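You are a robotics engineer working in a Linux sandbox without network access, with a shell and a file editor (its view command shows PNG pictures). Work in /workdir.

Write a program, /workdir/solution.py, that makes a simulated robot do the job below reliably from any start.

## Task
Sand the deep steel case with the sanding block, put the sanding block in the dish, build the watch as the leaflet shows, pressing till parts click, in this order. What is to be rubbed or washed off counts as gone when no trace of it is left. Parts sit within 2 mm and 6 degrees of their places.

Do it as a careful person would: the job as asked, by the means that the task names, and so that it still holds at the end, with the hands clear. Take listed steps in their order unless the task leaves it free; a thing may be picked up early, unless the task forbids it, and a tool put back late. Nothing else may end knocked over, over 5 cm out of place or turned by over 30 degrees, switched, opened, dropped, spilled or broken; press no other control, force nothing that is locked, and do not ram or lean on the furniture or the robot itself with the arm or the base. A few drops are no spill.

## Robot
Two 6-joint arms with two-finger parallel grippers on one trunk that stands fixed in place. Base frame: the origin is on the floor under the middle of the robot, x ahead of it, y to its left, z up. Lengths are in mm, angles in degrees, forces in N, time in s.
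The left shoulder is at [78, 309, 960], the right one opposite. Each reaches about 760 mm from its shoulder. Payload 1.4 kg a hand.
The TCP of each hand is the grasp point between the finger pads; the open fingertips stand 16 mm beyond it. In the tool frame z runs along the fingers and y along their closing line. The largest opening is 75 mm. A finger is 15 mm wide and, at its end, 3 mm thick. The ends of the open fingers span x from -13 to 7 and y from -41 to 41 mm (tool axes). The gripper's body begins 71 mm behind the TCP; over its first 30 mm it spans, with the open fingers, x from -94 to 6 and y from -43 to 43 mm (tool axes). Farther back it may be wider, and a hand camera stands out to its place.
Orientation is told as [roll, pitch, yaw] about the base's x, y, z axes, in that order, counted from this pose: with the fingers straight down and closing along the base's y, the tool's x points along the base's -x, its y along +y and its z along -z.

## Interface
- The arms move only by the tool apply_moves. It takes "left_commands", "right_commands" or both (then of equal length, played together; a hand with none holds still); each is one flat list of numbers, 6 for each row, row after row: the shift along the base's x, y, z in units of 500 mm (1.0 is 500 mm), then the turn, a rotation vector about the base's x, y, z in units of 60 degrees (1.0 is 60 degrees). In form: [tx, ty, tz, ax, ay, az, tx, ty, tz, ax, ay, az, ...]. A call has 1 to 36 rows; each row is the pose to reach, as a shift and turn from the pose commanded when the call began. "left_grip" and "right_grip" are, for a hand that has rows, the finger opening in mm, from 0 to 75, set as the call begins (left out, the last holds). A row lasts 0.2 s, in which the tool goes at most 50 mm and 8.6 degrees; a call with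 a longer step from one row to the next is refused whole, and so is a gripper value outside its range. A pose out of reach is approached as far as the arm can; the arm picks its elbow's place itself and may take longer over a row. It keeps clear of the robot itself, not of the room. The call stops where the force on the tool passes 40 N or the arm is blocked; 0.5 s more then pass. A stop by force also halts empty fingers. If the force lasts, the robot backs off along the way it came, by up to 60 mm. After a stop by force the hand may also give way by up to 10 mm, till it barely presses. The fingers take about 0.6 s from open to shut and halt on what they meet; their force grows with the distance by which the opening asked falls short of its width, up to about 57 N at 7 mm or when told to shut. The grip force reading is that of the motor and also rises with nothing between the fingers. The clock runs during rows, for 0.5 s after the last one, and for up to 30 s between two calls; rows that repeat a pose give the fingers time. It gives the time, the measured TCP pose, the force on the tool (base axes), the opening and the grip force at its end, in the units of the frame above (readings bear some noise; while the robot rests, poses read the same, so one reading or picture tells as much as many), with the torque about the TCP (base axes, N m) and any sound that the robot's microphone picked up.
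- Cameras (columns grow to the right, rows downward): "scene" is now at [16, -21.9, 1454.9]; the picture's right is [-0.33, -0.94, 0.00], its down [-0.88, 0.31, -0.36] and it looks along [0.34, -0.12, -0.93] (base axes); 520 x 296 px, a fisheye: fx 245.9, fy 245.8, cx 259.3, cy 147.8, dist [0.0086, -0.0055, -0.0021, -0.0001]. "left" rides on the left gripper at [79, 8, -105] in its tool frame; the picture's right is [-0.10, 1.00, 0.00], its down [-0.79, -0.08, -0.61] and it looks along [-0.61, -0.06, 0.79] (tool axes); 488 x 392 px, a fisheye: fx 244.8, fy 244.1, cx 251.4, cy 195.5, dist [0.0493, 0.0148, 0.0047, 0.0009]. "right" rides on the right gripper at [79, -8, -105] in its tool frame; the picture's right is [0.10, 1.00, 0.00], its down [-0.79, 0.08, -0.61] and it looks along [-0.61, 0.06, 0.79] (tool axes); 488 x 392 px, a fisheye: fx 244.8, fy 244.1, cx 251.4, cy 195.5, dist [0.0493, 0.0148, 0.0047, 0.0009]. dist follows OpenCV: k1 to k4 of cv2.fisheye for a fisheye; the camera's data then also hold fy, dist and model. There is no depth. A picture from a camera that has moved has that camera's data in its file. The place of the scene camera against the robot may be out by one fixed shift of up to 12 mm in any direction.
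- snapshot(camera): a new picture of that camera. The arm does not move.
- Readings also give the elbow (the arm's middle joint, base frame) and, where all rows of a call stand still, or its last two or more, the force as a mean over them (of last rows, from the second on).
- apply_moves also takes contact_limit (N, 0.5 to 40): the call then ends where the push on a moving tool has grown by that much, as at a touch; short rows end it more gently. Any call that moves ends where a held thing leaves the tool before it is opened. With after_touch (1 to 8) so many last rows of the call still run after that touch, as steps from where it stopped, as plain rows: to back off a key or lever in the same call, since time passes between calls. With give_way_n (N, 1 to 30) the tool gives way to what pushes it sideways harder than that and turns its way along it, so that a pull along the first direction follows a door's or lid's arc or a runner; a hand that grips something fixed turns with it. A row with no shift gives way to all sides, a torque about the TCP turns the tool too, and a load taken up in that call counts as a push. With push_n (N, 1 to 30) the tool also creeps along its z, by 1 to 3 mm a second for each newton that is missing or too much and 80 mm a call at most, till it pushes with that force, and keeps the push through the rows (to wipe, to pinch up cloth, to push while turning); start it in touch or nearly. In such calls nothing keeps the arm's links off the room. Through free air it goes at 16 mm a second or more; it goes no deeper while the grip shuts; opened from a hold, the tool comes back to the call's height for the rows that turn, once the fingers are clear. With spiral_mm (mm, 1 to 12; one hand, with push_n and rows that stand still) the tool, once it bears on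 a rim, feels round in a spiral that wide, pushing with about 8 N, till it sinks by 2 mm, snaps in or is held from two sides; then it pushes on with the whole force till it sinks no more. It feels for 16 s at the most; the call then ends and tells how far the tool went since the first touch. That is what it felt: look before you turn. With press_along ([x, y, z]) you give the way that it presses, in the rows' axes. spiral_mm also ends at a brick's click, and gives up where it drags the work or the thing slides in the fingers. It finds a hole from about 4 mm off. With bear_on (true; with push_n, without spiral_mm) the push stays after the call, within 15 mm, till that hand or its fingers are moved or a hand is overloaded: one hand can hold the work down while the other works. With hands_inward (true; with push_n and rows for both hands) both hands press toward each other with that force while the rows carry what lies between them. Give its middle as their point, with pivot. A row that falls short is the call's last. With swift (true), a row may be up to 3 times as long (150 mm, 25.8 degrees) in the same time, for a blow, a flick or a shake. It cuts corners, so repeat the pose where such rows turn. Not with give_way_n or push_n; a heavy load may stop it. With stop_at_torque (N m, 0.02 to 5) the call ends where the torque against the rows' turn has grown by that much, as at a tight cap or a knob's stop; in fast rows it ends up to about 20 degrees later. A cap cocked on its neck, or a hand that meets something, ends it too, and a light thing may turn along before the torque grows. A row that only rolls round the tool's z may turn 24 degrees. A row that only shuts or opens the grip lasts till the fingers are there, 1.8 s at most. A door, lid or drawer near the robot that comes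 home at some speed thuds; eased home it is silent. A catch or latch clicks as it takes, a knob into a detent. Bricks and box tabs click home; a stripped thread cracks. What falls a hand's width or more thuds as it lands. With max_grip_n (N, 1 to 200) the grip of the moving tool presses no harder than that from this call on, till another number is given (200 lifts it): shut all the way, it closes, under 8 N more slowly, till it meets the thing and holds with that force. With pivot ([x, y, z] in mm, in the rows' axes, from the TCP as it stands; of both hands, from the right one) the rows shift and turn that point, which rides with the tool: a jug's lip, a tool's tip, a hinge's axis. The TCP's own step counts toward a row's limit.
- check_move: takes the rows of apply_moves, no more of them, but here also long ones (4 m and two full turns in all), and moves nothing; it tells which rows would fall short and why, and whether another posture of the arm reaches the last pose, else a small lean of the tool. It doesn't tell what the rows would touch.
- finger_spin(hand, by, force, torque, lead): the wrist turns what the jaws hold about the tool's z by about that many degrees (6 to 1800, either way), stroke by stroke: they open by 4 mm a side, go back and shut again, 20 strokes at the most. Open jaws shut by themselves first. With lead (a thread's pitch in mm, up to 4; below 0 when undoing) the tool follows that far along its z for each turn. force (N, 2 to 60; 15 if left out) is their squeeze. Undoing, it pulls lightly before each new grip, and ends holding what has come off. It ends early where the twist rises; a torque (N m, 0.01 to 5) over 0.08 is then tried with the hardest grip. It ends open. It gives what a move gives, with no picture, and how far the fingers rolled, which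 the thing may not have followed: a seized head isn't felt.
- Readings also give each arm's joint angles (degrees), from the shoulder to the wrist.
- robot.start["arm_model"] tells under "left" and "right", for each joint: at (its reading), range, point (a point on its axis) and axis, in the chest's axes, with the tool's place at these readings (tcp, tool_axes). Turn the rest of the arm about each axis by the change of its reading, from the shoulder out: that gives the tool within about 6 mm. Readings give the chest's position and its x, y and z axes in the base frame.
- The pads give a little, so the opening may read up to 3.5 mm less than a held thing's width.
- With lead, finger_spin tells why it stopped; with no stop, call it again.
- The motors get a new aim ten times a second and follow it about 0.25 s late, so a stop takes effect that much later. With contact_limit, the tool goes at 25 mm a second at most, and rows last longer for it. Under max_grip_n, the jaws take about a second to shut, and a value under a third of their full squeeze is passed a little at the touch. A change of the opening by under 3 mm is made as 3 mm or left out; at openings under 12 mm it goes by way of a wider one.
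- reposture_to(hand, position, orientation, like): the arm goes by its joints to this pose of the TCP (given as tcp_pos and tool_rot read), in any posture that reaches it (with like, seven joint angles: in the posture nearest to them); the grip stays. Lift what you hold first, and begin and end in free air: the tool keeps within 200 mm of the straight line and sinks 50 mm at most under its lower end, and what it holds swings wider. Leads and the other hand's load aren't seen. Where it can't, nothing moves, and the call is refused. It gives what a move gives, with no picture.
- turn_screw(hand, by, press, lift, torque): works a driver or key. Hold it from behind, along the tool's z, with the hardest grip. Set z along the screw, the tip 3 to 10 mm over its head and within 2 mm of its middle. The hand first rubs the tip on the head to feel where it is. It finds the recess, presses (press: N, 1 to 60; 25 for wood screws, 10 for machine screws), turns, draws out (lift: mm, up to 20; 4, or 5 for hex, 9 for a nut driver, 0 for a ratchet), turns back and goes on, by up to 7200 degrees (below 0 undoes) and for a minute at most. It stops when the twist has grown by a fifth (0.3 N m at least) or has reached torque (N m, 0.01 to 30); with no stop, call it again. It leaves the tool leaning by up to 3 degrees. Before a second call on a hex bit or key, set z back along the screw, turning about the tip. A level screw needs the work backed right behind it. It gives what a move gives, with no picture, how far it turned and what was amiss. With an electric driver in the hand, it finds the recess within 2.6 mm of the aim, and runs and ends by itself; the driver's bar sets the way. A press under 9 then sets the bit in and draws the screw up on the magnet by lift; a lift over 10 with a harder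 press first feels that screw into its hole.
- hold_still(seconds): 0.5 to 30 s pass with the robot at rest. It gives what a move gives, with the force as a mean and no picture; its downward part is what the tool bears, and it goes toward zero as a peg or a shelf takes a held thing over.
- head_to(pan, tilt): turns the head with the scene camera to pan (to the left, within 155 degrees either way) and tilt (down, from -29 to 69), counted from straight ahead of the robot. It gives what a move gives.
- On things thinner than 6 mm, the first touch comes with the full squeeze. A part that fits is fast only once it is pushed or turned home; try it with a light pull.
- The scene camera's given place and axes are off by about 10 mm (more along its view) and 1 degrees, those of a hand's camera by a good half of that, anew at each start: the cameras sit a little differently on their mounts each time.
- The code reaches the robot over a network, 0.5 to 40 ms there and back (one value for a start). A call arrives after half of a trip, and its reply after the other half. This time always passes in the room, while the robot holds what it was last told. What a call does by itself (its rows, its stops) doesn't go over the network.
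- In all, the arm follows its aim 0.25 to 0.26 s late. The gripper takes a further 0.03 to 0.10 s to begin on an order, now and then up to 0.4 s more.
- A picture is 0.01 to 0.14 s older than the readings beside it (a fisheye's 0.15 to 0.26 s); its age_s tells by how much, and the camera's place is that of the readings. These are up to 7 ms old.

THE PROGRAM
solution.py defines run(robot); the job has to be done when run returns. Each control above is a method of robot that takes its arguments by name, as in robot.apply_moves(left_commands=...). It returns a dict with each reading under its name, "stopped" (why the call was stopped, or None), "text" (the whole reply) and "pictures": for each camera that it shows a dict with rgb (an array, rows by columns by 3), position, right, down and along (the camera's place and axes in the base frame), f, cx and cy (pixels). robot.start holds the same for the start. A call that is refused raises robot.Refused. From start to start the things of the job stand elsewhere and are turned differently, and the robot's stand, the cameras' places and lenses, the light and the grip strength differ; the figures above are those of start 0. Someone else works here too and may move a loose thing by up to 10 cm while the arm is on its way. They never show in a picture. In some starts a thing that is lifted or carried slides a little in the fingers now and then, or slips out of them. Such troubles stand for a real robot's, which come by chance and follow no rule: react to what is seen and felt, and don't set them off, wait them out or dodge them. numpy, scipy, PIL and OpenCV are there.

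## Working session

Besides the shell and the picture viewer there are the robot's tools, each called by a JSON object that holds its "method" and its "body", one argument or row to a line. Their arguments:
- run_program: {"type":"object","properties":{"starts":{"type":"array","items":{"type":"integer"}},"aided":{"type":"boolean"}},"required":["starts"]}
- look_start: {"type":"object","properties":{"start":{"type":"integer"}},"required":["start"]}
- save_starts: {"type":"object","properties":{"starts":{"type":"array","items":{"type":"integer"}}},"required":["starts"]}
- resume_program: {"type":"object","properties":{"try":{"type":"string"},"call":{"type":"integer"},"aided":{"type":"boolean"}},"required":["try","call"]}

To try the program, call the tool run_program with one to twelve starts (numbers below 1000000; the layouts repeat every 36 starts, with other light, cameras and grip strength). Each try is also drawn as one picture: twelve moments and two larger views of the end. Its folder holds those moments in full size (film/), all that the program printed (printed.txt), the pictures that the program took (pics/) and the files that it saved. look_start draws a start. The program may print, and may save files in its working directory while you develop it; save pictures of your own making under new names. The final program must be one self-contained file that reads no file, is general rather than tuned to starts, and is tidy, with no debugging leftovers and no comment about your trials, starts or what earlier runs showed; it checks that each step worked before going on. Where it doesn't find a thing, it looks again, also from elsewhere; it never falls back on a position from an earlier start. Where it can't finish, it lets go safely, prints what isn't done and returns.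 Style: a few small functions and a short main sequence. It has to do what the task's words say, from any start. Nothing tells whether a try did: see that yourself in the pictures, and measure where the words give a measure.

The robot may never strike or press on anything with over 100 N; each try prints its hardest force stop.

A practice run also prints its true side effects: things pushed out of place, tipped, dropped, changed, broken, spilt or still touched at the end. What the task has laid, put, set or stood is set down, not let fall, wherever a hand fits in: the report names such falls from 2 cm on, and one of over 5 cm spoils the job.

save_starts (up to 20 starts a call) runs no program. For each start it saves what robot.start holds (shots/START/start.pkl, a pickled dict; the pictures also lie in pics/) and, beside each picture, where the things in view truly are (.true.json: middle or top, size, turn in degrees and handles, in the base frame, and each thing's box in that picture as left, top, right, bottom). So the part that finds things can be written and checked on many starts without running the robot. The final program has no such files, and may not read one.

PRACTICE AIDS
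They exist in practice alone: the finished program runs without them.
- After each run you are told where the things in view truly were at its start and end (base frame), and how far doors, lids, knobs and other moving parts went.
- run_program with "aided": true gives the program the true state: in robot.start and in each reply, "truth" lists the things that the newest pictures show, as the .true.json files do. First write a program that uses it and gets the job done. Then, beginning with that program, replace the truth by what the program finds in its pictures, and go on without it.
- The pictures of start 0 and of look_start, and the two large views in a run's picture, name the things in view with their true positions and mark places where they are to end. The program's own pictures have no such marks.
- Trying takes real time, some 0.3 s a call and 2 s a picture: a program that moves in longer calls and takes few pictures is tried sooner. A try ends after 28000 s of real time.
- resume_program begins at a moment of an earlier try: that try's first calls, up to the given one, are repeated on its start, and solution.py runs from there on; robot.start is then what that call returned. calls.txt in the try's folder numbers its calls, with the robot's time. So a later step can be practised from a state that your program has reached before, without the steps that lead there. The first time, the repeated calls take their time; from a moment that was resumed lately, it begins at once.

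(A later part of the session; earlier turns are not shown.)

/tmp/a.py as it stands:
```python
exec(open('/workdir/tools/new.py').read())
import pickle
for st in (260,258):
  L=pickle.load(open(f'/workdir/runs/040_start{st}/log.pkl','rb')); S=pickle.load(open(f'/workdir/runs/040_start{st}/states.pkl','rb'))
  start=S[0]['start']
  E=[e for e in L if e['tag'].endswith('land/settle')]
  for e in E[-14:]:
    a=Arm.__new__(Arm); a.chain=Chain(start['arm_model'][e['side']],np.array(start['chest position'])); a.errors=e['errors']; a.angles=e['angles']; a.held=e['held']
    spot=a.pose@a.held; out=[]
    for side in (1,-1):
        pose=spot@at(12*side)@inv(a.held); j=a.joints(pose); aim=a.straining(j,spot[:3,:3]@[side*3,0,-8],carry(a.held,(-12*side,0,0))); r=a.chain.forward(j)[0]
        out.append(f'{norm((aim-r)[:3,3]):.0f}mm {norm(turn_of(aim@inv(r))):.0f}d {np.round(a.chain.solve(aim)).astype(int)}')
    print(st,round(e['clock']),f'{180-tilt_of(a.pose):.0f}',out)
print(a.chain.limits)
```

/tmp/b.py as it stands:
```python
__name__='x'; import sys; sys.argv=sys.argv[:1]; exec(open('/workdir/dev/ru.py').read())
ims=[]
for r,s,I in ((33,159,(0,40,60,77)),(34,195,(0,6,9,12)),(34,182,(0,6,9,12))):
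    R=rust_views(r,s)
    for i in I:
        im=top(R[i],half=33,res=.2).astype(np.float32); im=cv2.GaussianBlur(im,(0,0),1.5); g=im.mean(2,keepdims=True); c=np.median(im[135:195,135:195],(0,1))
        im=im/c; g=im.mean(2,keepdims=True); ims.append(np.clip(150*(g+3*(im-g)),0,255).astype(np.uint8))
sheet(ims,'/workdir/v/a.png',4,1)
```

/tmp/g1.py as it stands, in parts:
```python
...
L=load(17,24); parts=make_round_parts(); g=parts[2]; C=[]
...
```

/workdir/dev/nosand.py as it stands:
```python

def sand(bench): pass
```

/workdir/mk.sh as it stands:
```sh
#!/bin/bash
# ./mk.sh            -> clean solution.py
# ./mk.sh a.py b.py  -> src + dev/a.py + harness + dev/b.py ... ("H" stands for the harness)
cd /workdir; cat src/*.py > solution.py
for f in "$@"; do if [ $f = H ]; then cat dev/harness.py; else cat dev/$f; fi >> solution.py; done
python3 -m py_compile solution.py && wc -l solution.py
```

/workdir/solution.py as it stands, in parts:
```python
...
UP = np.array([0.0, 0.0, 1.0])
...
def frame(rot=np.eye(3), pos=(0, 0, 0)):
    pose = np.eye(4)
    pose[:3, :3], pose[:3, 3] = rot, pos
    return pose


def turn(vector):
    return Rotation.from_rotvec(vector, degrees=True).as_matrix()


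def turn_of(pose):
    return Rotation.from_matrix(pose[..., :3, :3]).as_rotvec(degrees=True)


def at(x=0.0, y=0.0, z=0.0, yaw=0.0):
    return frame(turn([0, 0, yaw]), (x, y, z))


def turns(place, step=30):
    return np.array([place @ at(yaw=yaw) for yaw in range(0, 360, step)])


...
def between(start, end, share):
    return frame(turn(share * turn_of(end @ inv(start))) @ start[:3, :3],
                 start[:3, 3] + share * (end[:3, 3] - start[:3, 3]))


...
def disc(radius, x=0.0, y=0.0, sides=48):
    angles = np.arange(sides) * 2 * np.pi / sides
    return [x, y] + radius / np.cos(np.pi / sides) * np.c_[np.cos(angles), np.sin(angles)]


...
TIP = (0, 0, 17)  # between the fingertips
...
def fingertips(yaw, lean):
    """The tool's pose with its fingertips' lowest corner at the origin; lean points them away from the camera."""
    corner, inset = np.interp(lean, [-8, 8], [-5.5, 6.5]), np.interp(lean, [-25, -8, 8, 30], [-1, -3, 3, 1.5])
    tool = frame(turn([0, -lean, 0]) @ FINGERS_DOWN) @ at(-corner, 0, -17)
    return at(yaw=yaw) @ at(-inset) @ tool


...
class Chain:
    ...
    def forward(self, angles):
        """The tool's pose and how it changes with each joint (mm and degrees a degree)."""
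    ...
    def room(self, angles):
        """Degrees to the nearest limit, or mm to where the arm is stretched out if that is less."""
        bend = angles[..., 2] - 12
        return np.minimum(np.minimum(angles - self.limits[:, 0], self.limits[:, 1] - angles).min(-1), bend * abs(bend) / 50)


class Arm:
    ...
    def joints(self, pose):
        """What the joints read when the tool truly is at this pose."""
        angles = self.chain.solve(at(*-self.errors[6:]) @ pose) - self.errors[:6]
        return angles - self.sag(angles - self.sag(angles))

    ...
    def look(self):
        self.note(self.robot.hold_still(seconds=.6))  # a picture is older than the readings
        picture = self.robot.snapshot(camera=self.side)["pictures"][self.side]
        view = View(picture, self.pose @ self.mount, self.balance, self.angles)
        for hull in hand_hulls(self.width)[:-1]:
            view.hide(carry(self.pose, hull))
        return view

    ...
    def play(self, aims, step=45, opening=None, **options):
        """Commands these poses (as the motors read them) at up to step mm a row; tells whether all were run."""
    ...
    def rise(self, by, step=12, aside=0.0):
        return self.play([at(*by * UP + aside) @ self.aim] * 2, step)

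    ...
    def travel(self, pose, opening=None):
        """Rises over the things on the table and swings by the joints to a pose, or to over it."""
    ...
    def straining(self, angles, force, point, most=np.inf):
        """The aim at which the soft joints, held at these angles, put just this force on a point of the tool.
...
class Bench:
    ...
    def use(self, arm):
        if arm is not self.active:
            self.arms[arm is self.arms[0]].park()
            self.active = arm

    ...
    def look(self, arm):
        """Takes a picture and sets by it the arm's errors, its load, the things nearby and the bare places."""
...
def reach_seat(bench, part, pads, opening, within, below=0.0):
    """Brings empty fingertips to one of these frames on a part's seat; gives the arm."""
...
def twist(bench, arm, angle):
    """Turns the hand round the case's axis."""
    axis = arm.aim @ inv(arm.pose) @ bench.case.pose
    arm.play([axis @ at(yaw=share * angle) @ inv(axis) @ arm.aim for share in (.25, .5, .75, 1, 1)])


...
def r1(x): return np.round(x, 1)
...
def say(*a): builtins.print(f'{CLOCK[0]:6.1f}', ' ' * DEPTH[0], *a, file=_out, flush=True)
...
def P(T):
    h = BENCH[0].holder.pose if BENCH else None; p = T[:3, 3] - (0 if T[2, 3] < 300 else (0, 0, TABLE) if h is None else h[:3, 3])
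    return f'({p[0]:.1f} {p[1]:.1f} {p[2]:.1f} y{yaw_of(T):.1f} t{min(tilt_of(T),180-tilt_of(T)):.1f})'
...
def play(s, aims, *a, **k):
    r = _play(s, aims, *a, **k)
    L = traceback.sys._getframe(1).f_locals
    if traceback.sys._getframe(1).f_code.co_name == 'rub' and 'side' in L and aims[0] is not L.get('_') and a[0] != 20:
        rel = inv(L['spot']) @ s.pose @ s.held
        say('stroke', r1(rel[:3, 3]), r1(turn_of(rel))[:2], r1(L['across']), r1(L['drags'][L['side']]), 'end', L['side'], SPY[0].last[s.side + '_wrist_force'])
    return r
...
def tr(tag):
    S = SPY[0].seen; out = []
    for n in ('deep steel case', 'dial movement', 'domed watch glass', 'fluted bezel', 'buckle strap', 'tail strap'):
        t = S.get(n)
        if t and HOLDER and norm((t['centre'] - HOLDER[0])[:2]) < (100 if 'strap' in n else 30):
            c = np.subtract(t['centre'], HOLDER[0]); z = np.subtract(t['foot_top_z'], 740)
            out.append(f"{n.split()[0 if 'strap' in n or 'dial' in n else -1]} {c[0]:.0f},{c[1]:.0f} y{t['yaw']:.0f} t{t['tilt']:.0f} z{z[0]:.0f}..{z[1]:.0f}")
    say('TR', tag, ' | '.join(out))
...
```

```bash
cd /workdir && sed -n '/STEP 6/,/STEP 7/p' runs/052_start307/log.txt | grep "spin\|  case (\|arrive\|detect dial\|look\|let_go\|grip" | sed 's/  */ /g' | cut -c1-170 | sed -n '28,100p'
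```

```text
 498.6 look #42 right (-29.4 -12.9 108.6 y74.4 t24.9) holder 0.71 shift [-0.2 0.1 -0.1]
 498.6 case (0.4 -0.1 21.7 y1.0 t0.0) T[3 0 22..33 y-90 t0] E[-0.6 -0.1 -0.4 1.0d]
 498.6 > spin_dial -3.68 @269
 506.6 look #43 right (3.9 -0.1 49.7 y1.0 t25.2) holder 0.95 shift [-0.1 0.1 0.3]
 511.8 arrive [-0 0.2 0.3] F [-2.7, -1.3, 0.4]
 512.9 look #44 right (3.0 2.1 35.8 y1.2 t25.0) holder 0.96 shift [-1 1.9 -0.1]
 518.4 arrive [-0 0.3 0.1] F [-2.8, -1.2, 0.2]
 519.6 look #45 right (4.0 0.4 35.9 y1.1 t25.0) holder 0.95 shift [-0 0.3 0.2]
 533.5 look #46 right (-29.5 -12.4 106.9 y74.8 t24.5) holder 0.70 shift [0.1 -0.3 -0.3]
 533.5 case (0.5 0.1 21.7 y1.0 t0.0) T[3 0 22..33 y-90 t0] E[-0.5 0.2 -0.4 1.0d]
 547.0 look #47 right (-45.3 -47.5 74.4 y-89.6 t2.0) holder 0.71 shift [0.2 0.2 -0.2]
 560.7 look #48 right (-27.3 -14.4 110.4 y74.3 t25.0) holder 0.71 shift [1.5 -1.7 0.8]
 560.7 case (0.7 -0.1 21.7 y1.0 t0.0) T[3 0 22..33 y-90 t0] E[-0.3 -0.1 -0.4 1.0d]
 560.7 > spin_dial -3.80 @299
 568.5 look #49 right (4.3 -0.3 50.6 y1.3 t25.2) holder 0.94 shift [-0.3 -0.1 0.3]
 573.7 arrive [-0.5 0.1 0.3] F [-0.6, -0.1, 0.3]
 574.8 look #50 right (2.9 1.6 36.0 y1.3 t25.1) holder 0.95 shift [-0.9 1.5 0.1]
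 580.4 arrive [0.2 0.3 0.4] F [-1.2, -0.2, 0.9]
 581.5 look #51 right (4.5 0.6 35.9 y1.1 t24.9) holder 0.95 shift [-0.2 0.4 -0.1]
 595.7 look #52 right (-28.0 -12.1 109.9 y74.6 t24.9) holder 0.69 shift [0.4 -0.8 0]
 595.7 case (0.7 0.0 21.7 y1.0 t0.0) T[3 0 22..33 y-90 t0] E[-0.3 0.1 -0.4 1.0d]
 609.1 look #53 right (-44.8 -47.7 76.7 y-89.7 t2.0) holder 0.68 shift [0.9 -0.5 0.3]
 622.7 look #54 right (-26.6 -14.5 109.8 y74.5 t24.9) holder 0.71 shift [0.7 -1.2 -0.2]
 622.7 case (0.9 -0.0 21.7 y0.5 t0.0) T[3 0 22..33 y-90 t0] E[-0.1 -0.0 -0.4 0.5d]
 622.7 > spin_dial -4.36 @329
 630.5 look #55 right (3.7 -1.4 46.1 y0.8 t24.8) holder 0.95 shift [0.1 -0.4 0.3]
 635.7 arrive [-0.4 0.2 0.7] F [-0.6, -0.3, 0.1]
 641.0 arrive [-0.8 -0.5 -0.4] F [-9.8, -5.9, 1.2]
 642.1 look #56 right (3.0 1.2 35.7 y0.7 t25.0) holder 0.95 shift [-0.9 1.7 0.5]
 647.7 arrive [-0 0.4 0.2] F [-2.4, -1.4, 0.0]
 648.8 look #57 right (4.9 0.9 36.0 y0.5 t25.0) holder 0.95 shift [0 0.3 0.3]
 662.9 look #58 right (-29.0 -11.7 109.9 y74.6 t25.0) holder 0.71 shift [-0.1 -0.4 -0.5]
 662.9 case (0.8 -0.1 21.7 y1.0 t0.0) T[3 0 22..33 y-90 t0] E[-0.2 -0.1 -0.4 1.0d]
 676.2 look #59 right (-45.6 -48.0 73.2 y-89.7 t2.0) holder 0.70 shift [0.3 -0.1 -0.2]
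 689.9 look #60 right (-27.0 -15.4 111.7 y74.7 t24.7) holder 0.69 shift [0.9 -1.3 -0.1]
 689.9 case (0.8 0.1 21.7 y0.5 t0.0) T[3 0 22..33 y-90 t0] E[-0.2 0.1 -0.4 0.5d]
 689.9 > spin_dial -4.54 @363
 697.9 look #61 right (3.7 -1.5 48.2 y0.8 t24.9) holder 0.95 shift [0.8 0.2 1.4]
 703.1 arrive [-0.4 -0.1 -0.4] F [-3.3, -2.3, 1.0]
 704.2 look #62 right (3.2 1.7 35.6 y0.8 t24.9) holder 0.94 shift [-0.8 1.7 0.5]
 710.0 arrive [0.6 -0 0.1] F [-0.7, 0.7, 0.3]
 711.1 look #63 right (4.9 0.1 35.7 y0.6 t25.0) holder 0.95 shift [-0.3 0 0.1]
 725.2 look #64 right (-29.7 -11.8 107.1 y74.7 t24.6) holder 0.71 shift [-0.1 -0.1 -0.3]
 725.2 case (0.9 0.1 21.7 y0.5 t0.0) T[3 0 22..33 y-90 t0] E[-0.1 0.1 -0.4 0.5d]
 738.6 look #65 right (-45.6 -47.9 75.8 y-89.7 t2.0) holder 0.69 shift [0.5 0.3 0.1]
 752.4 look #66 right (-27.9 -14.7 110.0 y74.3 t24.9) holder 0.72 shift [0.5 -1.1 -0.5]
 752.4 case (0.8 0.0 21.7 y1.0 t0.0) T[3 0 22..33 y-90 t0] E[-0.2 0.1 -0.4 1.0d]
 752.4 > spin_dial -3.52 @393
 760.2 look #67 right (2.5 -1.9 46.8 y1.3 t24.5) holder 0.94 shift [0.2 -0.6 0]
 765.4 arrive [-0.3 -1.3 -0.1] F [-3.3, -1.8, 0.3]
 770.7 arrive [-0.2 -0.3 0] F [-0.2, 0.6, -0.4]
 771.8 look #68 right (3.5 1.7 35.7 y1.3 t24.9) holder 0.96 shift [-0.9 1.4 0.1]
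 777.4 arrive [-0 -0.2 1.6] F [-0.2, -2.0, 0.6]
 778.5 look #69 right (4.6 0.6 37.7 y1.2 t25.4) holder 0.95 shift [0.1 0.2 0.5]
 784.3 arrive [0.3 0.7 0.4] F [-2.1, -1.3, 0.4]
 785.5 look #70 right (4.6 1.2 36.0 y1.0 t24.8) holder 0.95 shift [-0.2 0.1 0.1]
 799.5 look #71 right (-29.7 -12.8 106.0 y74.8 t24.6) holder 0.74 shift [-0.4 -0 0.2]
 799.5 case (0.6 0.0 21.7 y1.5 t0.0) T[3 0 22..33 y-89 t0] E[-0.4 0.1 -0.4 0.5d]
 812.9 look #72 right (-46.0 -49.4 74.7 y-89.7 t1.9) holder 0.70 shift [0.4 -0 -0.1]
 826.5 look #73 right (-27.3 -15.6 111.1 y74.3 t24.7) holder 0.71 shift [0.6 -1.1 -0.2]
 826.5 case (0.5 -0.2 21.7 y1.0 t0.0) T[3 0 22..33 y-89 t0] E[-0.5 -0.2 -0.4 0.0d]
 826.5 > spin_dial -3.25 @433
 834.4 look #74 right (3.4 -2.0 49.1 y1.1 t24.8) holder 0.96 shift [0.5 -0.5 0.6]
 839.3 arrive [0.5 0.7 1.6] F [-2.4, -1.2, -0.3]
 844.5 arrive [0.2 0.4 0.4] F [2.2, 1.9, 1.5]
 845.6 look #75 right (2.9 1.6 35.6 y1.3 t24.9) holder 0.95 shift [-1.3 1.6 -0.3]
 851.2 arrive [0.4 0.5 0.9] F [-1.5, -0.9, 0.5]
 852.3 look #76 right (4.3 0.2 36.6 y1.0 t25.0) holder 0.95 shift [-0.1 0.2 0.2]
 866.5 look #77 right (-28.5 -13.1 111.1 y75.0 t24.9) holder 0.72 shift [0.2 -0.4 -0.2]
 866.5 case (0.6 -0.4 21.7 y1.0 t0.0) T[3 -1 22..33 y-89 t0] E[-0.4 0.7 -0.4 0.0d]
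 879.9 look #78 right (-46.5 -49.3 74.7 y-89.5 t1.9) holder 0.70 shift [-0 0.4 -0.3]
 893.8 look #79 right (-27.5 -17.2 109.3 y74.3 t24.7) holder 0.72 shift [0.9 -1.7 -0.3]
 893.8 case (0.6 -0.4 21.7 y1.0 t0.0) T[3 -1 22..33 y-89 t0] E[-0.4 0.6 -0.4 0.0d]
```

```bash
cd /workdir && cat dev/e_drift.py; cat rs
```

```text
def run(robot):
    b=Bench(robot); arm=b.arms[1]; b.use(arm)
    pose=at(330,-300,TABLE+80)@fingertips(0,8)
    def offset(tag):
        D=[]
        for k in range(4):
            arm.play([arm.aim],opening=40+8*(k%2)); D.append([*(arm.read-arm.aim)[:3,3],*turn_of(arm.read@inv(arm.aim))])
        print(tag,np.round(np.mean(D,0),1),np.round(np.std(D,0),1))
    arm.travel(pose,46); offset('start'); home=arm.aim
    for k in range(2):
        # deliberate bookkeeping error, then reposture
        arm.aim=at(3,3,-5)@arm.aim; offset('spoilt')
        r=robot.hold_still(seconds=.5); arm.note(r); want=arm.read
        t=r['clock']; r=robot.reposture_to(hand='right',position=list(r['right_tcp_pos']),orientation=list(r['right_tool_rot']),like=list(r['right_joint angles']))
        arm.note(r); print(r['clock']-t, np.round((arm.read-want)[:3,3],1), [l for l in r['text'].split('\n') if not l.startswith(('left','right_'))][:6])
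        arm.aim=want; offset('repostured')
    print(arm.play([at(-170,250,0)@home]*2)); arm.play([home]*2); offset('body')
    arm.aim=arm.read
    print(arm.play([at(400,0,0)@home]*2)); arm.play([home]*2); offset('far')
    arm.aim=arm.read
    for k in range(2):
        arm.play([at(-70,0,-75)@home]*2); p=arm.aim; print([arm.play([arm.straining(arm.angles,-f*UP,np.array(TIP))]*2,20) for f in (8,20)], arm.play([arm.straining(arm.angles,-45*UP,np.array(TIP))]*4,45)); arm.rise(30); arm.play([home]*2); offset('blocked')
        arm.aim=arm.read
#!/bin/bash
# ./rs RUN START STEP [LAST_STEP] : append the saved state to solution.py (after ./mk.sh ... H) and tell the call number
cd /workdir; python3 - "$@" <<'P'
import sys,pickle,zlib,base64
run,start,step=map(int,sys.argv[1:4]); S=[s for s in pickle.load(open(f'runs/{run:03d}_start{start}/states.pkl','rb')) if s['step']==step][0]
open('solution.py','a').write(f"\nimport zlib,base64\nRESUME=pickle.loads(zlib.decompress(base64.b64decode({base64.b64encode(zlib.compress(pickle.dumps(S)))!r})))\nLAST_STEP={sys.argv[4] if len(sys.argv)>4 else 99}\n")
print(f'try {run:03d}_start{start} call',S['call'])
P
```

```bash
cd /workdir && cat > dev/x_drift.py <<'E'

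def fit_cover(b, *a):
    def lag(arm): return (arm.aim - arm.read)[:3, 3]
    for arm, specs in ((b.arms[1], [(0, 0, 0, 25), (0, 0, 30, 30), (0, 55, 90, 20), (-170, -60, 30, 8)]), (b.arms[0], [(0, 0, -30, 35), (-170, 100, 0, 8)])):
        b.use(arm)
        for x, y, yaw, lean in specs:
            pose = b.holder.pose @ at(x, y, 62) @ fingertips(yaw, lean)
            try: arm.travel(pose, 40)
            except Trouble as t: say('skip', t); continue
            for rep in range(2):
                angles = arm.joints(pose)
                starts = arm.joints(np.array([frame(turn([*tilt, 0]) @ pose[:3, :3], pose[:3, 3] + 21 * UP) for tilt in disc(4.4, sides=12)]))
                best = np.argmax(np.minimum(abs(starts - angles).min(1), arm.chain.room(starts) + 3))
                start, end = arm.chain.forward(np.array([starts[best], angles]))[0]
                arm.play([start] * 2, 8); L = []
                for share in (.35, .65, .3, 0, .35, .65, 1):
                    arm.play([between(start, end, share)] * 2, 4); L.append(lag(arm))
                E = []
                for k in range(4):
                    arm.play([arm.aim] * 3, opening=40 + 9 * (1 - k % 2)); E.append(lag(arm))
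                say('EXP', arm.side, x, y, 'down', *r1(L[:2]), 'up', *r1(L[2:4]), 'down', *r1(L[4:]), 'eq', *r1(E))
    arm = b.arms[1]; b.use(arm)
    for opening, force, angle in ((20, 4, 10), (25, 4, -10), (25, 2, 10), (25, 8, -10), (20, 8, 10), (12, 4, -10)):
        arm = reach_seat(b, b.dial, turns(at(z=6.4)), opening, (1.5, 1.5, 1.6), -1); tr('before')
        arm.play([arm.straining(arm.angles, -force * UP, TIP)] * 2, 4); p = arm.pose; arm.look(); tr('down'); say('EXP tip', P(p @ at(z=16)), arm.side)
        twist(b, arm, angle); say('EXP', opening, force, angle, 'turned', r1(turn_of(arm.pose @ inv(p)))); arm.look(); tr('twisted')
        arm.play([arm.read]); arm.rise(25, 6); b.look(arm); tr('after')
E
./mk.sh nosand.py H x_drift.py; ./rs 52 307 7 7; echo 'CLOCK_LIMIT=1800' >> solution.py
```

```text
1863 solution.py
try 052_start307 call 497
```

{"method": "resume_program", "body": {
  "try": "052_start307",
  "call": 269,
  "aided": true
}}

```text
start 307: the program ran to its end; ended at 883 s after 285 calls; force stops 0; side effects: none; picture: runs/053_start307/film.png
truly, at the start (base frame, mm): sanding block middle [384.0, -10.0, 751.0], turned 52.0 degrees; deep steel case middle [572.0, -50.0, 768.0], turned -90.0 degrees; dish top [580.0, -275.0, 744.0], turned -90.0 degrees; movement ring middle [523.0, 194.0, 759.0], turned -104.0 degrees; dial movement middle [506.0, 126.0, 760.0], turned -174.0 degrees; domed watch glass middle [468.0, 208.0, 759.0], turned -104.0 degrees; fluted bezel middle [451.0, 140.0, 760.0], turned -104.0 degrees; buckle strap middle [481.0, -12.0, 742.0], turned 128.0 degrees; tail strap middle [455.0, -183.0, 759.0], turned -81.0 degrees; strap rest middle [434.0, -188.0, 748.0], turned -81.0 degrees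; dish middle [580.0, -275.0, 747.0], turned -90.0 degrees; watch parts board middle [487.0, 167.0, 749.0], turned -104.0 degrees
truly, at the end (base frame, mm): sanding block middle [580.0, -279.0, 755.0], turned 90.0 degrees; deep steel case middle [572.0, -51.0, 768.0], turned -90.0 degrees; dish top [580.0, -275.0, 744.0], turned -90.0 degrees; movement ring middle [570.0, -51.0, 767.0], turned 163.0 degrees; dial movement middle [570.0, -51.0, 768.0], turned -81.0 degrees; domed watch glass middle [468.0, 208.0, 759.0], turned -104.0 degrees; fluted bezel middle [451.0, 140.0, 760.0], turned -104.0 degrees; buckle strap middle [481.0, -12.0, 742.0], turned 128.0 degrees; tail strap middle [455.0, -183.0, 759.0], turned -81.0 degrees; strap rest middle [434.0, -188.0, 748.0], turned -81.0 degrees; watch leaflet middle [760.0, -174.0, 873.0], turned -83.0 degrees; dish middle [580.0, -275.0, 747.0], turned -90.0 degrees; watch parts board middle [487.0, 167.0, 749.0], turned -104.0 degrees
truly, parts that move: parcel box left front ear turns from 90 (shut) to 0 (open) degrees: -0 at the start, -0 to -0 on the way, -0 at the end; parcel box inner wall turns from 90 (shut) to 0 (open) degrees: 0 at the start, 0 to 0 on the way, 0 at the end; parcel box left side turns from 90 (shut) to 0 (open) degrees: 0 at the start, 0 to 0 on the way, 0 at the end; parcel box wall top turns from 90 (shut) to 0 (open) degrees: -0 at the start, -0 to -0 on the way, -0 at the end; parcel box left back ear turns from 90 (shut) to 0 (open) degrees: 0 at the start, 0 to 0 on the way, 0 at the end
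```

```bash
cd /workdir && grep "EXP\|TR \|skip" runs/053_start307/log.txt | sed 's/  */ /g' | cut -c1-260
```

```text
 520.6 EXP right 0 0 down [1.7 -3.4 -4.4] [2.5 -3.4 -2.8] up [3.5 -1.2 5] [2.4 -1.2 4.1] down [1.1 -3.2 -5.8] [2.3 -2.9 -1.3] [1.7 -2.9 -3] eq [1.6 -3.3 -3] [3.9 -3.3 1.2] [3.1 -3.7 -2.2] [3.8 -3.2 1.1]
 535.1 EXP right 0 0 down [1.5 -2 -4.8] [2.4 -3.3 -2.2] up [3.1 -1.4 5.9] [2.4 -1.1 3.5] down [2 -2.5 -3.6] [2.6 -2.5 -3.1] [2 -2.5 -2.2] eq [2.7 -1.8 1.2] [1.6 -2.8 -2.4] [1.8 -2.5 -2] [3.2 -1.6 3]
 553.9 EXP right 0 0 down [2.2 -2.2 -0.4] [2.6 -3.5 -2.6] up [2.8 -1.4 2.3] [2.1 -1.7 2.8] down [2.5 -2.9 -1.1] [0.6 -3 -5.1] [1.8 -3.4 -3.3] eq [1.9 -3.5 -3.3] [2.7 -3.2 0.1] [2.6 -2.4 -0.2] [2.6 -2.4 -0.2]
 569.9 EXP right 0 0 down [2.1 -2.8 0.2] [1.6 -3.1 -3.7] up [2.3 -1.6 2.4] [2.6 -1 3.7] down [2.4 -2.5 -0.7] [1.7 -2.8 -4.1] [2.4 -2.5 -2] eq [2.3 -3 -1.3] [2.1 -2.7 -1.1] [2.3 -2.1 -1] [2.4 -2.1 -0.5]
 569.9 skip the right arm can't reach
 590.5 EXP right -170 -60 down [2.4 -3.5 -1.7] [1.4 -3.3 -2.3] up [3.3 -0.3 3.8] [2.9 -1 3.1] down [2.1 -3.2 -0.5] [1.5 -3.2 -3.2] [2.4 -2.3 1] eq [2.4 -2 0.6] [1.8 -2.6 -0.3] [2.3 -2.1 -0] [2.3 -2.3 -0.1]
 605.0 EXP right -170 -60 down [1.5 -3.3 -2.5] [1.3 -3.5 -2.8] up [3.2 -0.3 2.5] [2.7 -1.1 2.5] down [1.8 -3.2 -2.1] [2.3 -2.7 -1.3] [1.9 -2.8 -2] eq [1.4 -1.9 -1.8] [1.8 -2 -0.2] [1.8 -2 -0.2] [1.8 -2 -0.2]
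 643.3 EXP left 0 0 down [1.2 -1.6 2.7] [-1.1 -0.9 -1.8] up [1.3 -0.2 4.1] [1.2 0.2 1.5] down [-0.3 -0.4 -3.4] [0.1 -0.7 -2.2] [0.5 -0.6 -1.1] eq [-0.1 -1.2 -1.2] [-0.4 -0.7 -0.7] [-0 -0.6 -0.7] [-0 -0.7 -0.7]
 658.0 EXP left 0 0 down [1.3 -0.8 3] [0.3 -1 -1.8] up [0.7 -0.6 4.9] [1.9 -0.4 7.2] down [0.9 -1.7 2.8] [-0.5 -0.5 -4.1] [0.4 -1.5 -1] eq [0.7 -1.2 -1.1] [0.5 -1 -0.8] [0.4 -1.3 -0.7] [0.6 -1 -0.7]
 678.7 EXP left -170 100 down [-1.4 -0.2 -2.2] [-0.6 -0.8 -1.3] up [2.4 -1.3 4.2] [2 -1 3.7] down [-0.2 -1.4 -2] [-0.4 -1.1 -2.6] [-0.3 -1.6 -1.2] eq [-0.3 -1.3 -1.2] [0.7 -1.8 0.8] [0.2 -1.6 0] [-0.1 -1.6 -0.1]
 693.4 EXP left -170 100 down [-1.2 -0.5 -2.5] [-1.2 -0.2 -2.2] up [1.6 -1.2 2.6] [1.1 -0.3 3.6] down [-1.4 -0.1 -2.9] [-0.3 -1 -1.4] [-0.8 -0.8 -2.9] eq [-0.3 -1.2 -1] [-0.7 -0.8 -1.1] [-0 -1.4 0.3] [0.1 -1.3 0.3]
 737.7 TR before case 3,0 y-90 t0 z22..33 | dial 1,0 y-85 t0 z24..31 | buckle -89,38 y128 t0 z0..4
 741.2 TR down case 3,0 y-90 t0 z22..33 | dial 1,0 y-85 t0 z24..31 | buckle -89,38 y128 t0 z0..4
 741.2 EXP tip (2.0 1.8 35.0 y1.9 t25.1) right
 742.7 EXP 20 4 10 turned [-0.5 -0.2 9.8]
 743.8 TR twisted case 3,0 y-90 t0 z22..33 | dial 1,0 y-84 t0 z24..31 | buckle -89,38 y128 t0 z0..4
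 747.4 TR after case 3,0 y-90 t0 z22..33 | dial 1,0 y-84 t0 z24..31 | buckle -89,38 y128 t0 z0..4
 763.7 TR before case 3,-1 y-90 t0 z22..33 | dial 1,-1 y-84 t0 z24..31 | buckle -89,38 y128 t0 z0..4
 767.1 TR down case 3,-1 y-90 t0 z22..33 | dial 1,-1 y-84 t0 z24..31 | buckle -89,38 y128 t0 z0..4
 767.1 EXP tip (2.8 1.6 34.7 y1.6 t25.1) right
 768.6 EXP 25 4 -10 turned [-0.3 -0.1 -9.9]
 769.7 TR twisted case 3,-1 y-90 t0 z22..33 | dial 1,-1 y-85 t0 z24..31 | buckle -89,38 y128 t0 z0..4
 773.3 TR after case 3,-1 y-90 t0 z22..33 | dial 0,-1 y-85 t0 z24..31 | buckle -89,38 y128 t0 z0..4
 790.1 TR before case 2,-1 y-90 t0 z22..33 | dial 0,-2 y-85 t0 z24..31 | buckle -89,38 y128 t0 z0..4
 792.8 TR down case 2,-1 y-90 t0 z22..33 | dial 0,-2 y-85 t0 z24..31 | buckle -89,38 y128 t0 z0..4
 792.8 EXP tip (1.9 1.2 35.2 y1.7 t25.0) right
 794.4 EXP 25 2 10 turned [-0.4 -0.1 9.9]
 795.5 TR twisted case 2,-1 y-90 t0 z22..33 | dial 0,-1 y-82 t0 z24..31 | buckle -89,38 y128 t0 z0..4
 799.1 TR after case 2,-1 y-90 t0 z22..33 | dial 0,-1 y-82 t0 z24..31 | buckle -89,38 y128 t0 z0..4
 820.8 TR before case 2,-1 y-90 t0 z22..33 | dial 0,-1 y-81 t0 z24..31 | buckle -89,38 y128 t0 z0..4
 825.5 TR down case 2,-1 y-90 t0 z22..33 | dial 0,-2 y-80 t0 z24..31 | buckle -89,38 y128 t0 z0..4
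 825.5 EXP tip (2.0 1.1 33.0 y1.7 t24.8) right
 827.0 EXP 25 8 -10 turned [0 -0.2 -9.6]
 828.2 TR twisted case 2,-1 y-90 t0 z22..33 | dial 0,-2 y-81 t0 z24..31 | buckle -89,38 y128 t0 z0..4
 832.0 TR after case 2,-1 y-90 t0 z22..33 | dial 0,-1 y-81 t0 z24..31 | buckle -89,38 y128 t0 z0..4
 841.8 TR before case 2,-1 y-90 t0 z22..33 | dial 0,-1 y-81 t0 z24..31 | buckle -89,38 y128 t0 z0..4
 846.5 TR down case 2,-1 y-90 t0 z22..33 | dial 0,-1 y-81 t0 z24..31 | buckle -89,38 y128 t0 z0..4
 846.5 EXP tip (2.0 2.0 32.9 y2.0 t24.7) right
 848.1 EXP 20 8 10 turned [-0.3 0 9.5]
 849.2 TR twisted case 2,-1 y-90 t0 z22..33 | dial 0,-1 y-81 t0 z24..31 | buckle -89,38 y128 t0 z0..4
 853.0 TR after case 2,-1 y-90 t0 z22..33 | dial 0,-1 y-81 t0 z24..31 | buckle -89,38 y128 t0 z0..4
 873.2 TR before case 2,-1 y-90 t0 z22..33 | dial 0,-1 y-81 t0 z24..31 | buckle -89,38 y128 t0 z0..4
 876.5 TR down case 2,-1 y-90 t0 z22..33 | dial 0,-1 y-81 t0 z24..31 | buckle -89,38 y128 t0 z0..4
 876.5 EXP tip (2.0 2.3 34.2 y1.7 t24.7) right
 878.1 EXP 12 4 -10 turned [0.1 -0.1 -9.7]
 879.2 TR twisted case 2,-1 y-90 t0 z22..33 | dial 0,-1 y-81 t0 z24..31 | buckle -89,38 y128 t0 z0..4
 882.8 TR after case 2,-1 y-90 t0 z22..33 | dial 0,-1 y-81 t0 z24..31 | buckle -89,38 y128 t0 z0..4
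```

```bash
cd /workdir; ls; wc -l src/*.py; cat mk.sh
```

```text
__pycache__
dev
ev
lg
mk.sh
pics
rs
runs
shots
solution.py
src
st
start0
tools
v
  103 src/10_geometry.py
  107 src/20_shapes.py
  100 src/25_things.py
  166 src/30_view.py
  139 src/35_search.py
  269 src/40_arm.py
  173 src/50_bench.py
  104 src/60_plan.py
  234 src/70_handle.py
  251 src/80_job.py
 1646 total
#!/bin/bash
# ./mk.sh            -> clean solution.py
# ./mk.sh a.py b.py  -> src + dev/a.py + harness + dev/b.py ... ("H" stands for the harness)
cd /workdir; cat src/*.py > solution.py
for f in "$@"; do if [ $f = H ]; then cat dev/harness.py; else cat dev/$f; fi >> solution.py; done
python3 -m py_compile solution.py && wc -l solution.py
```

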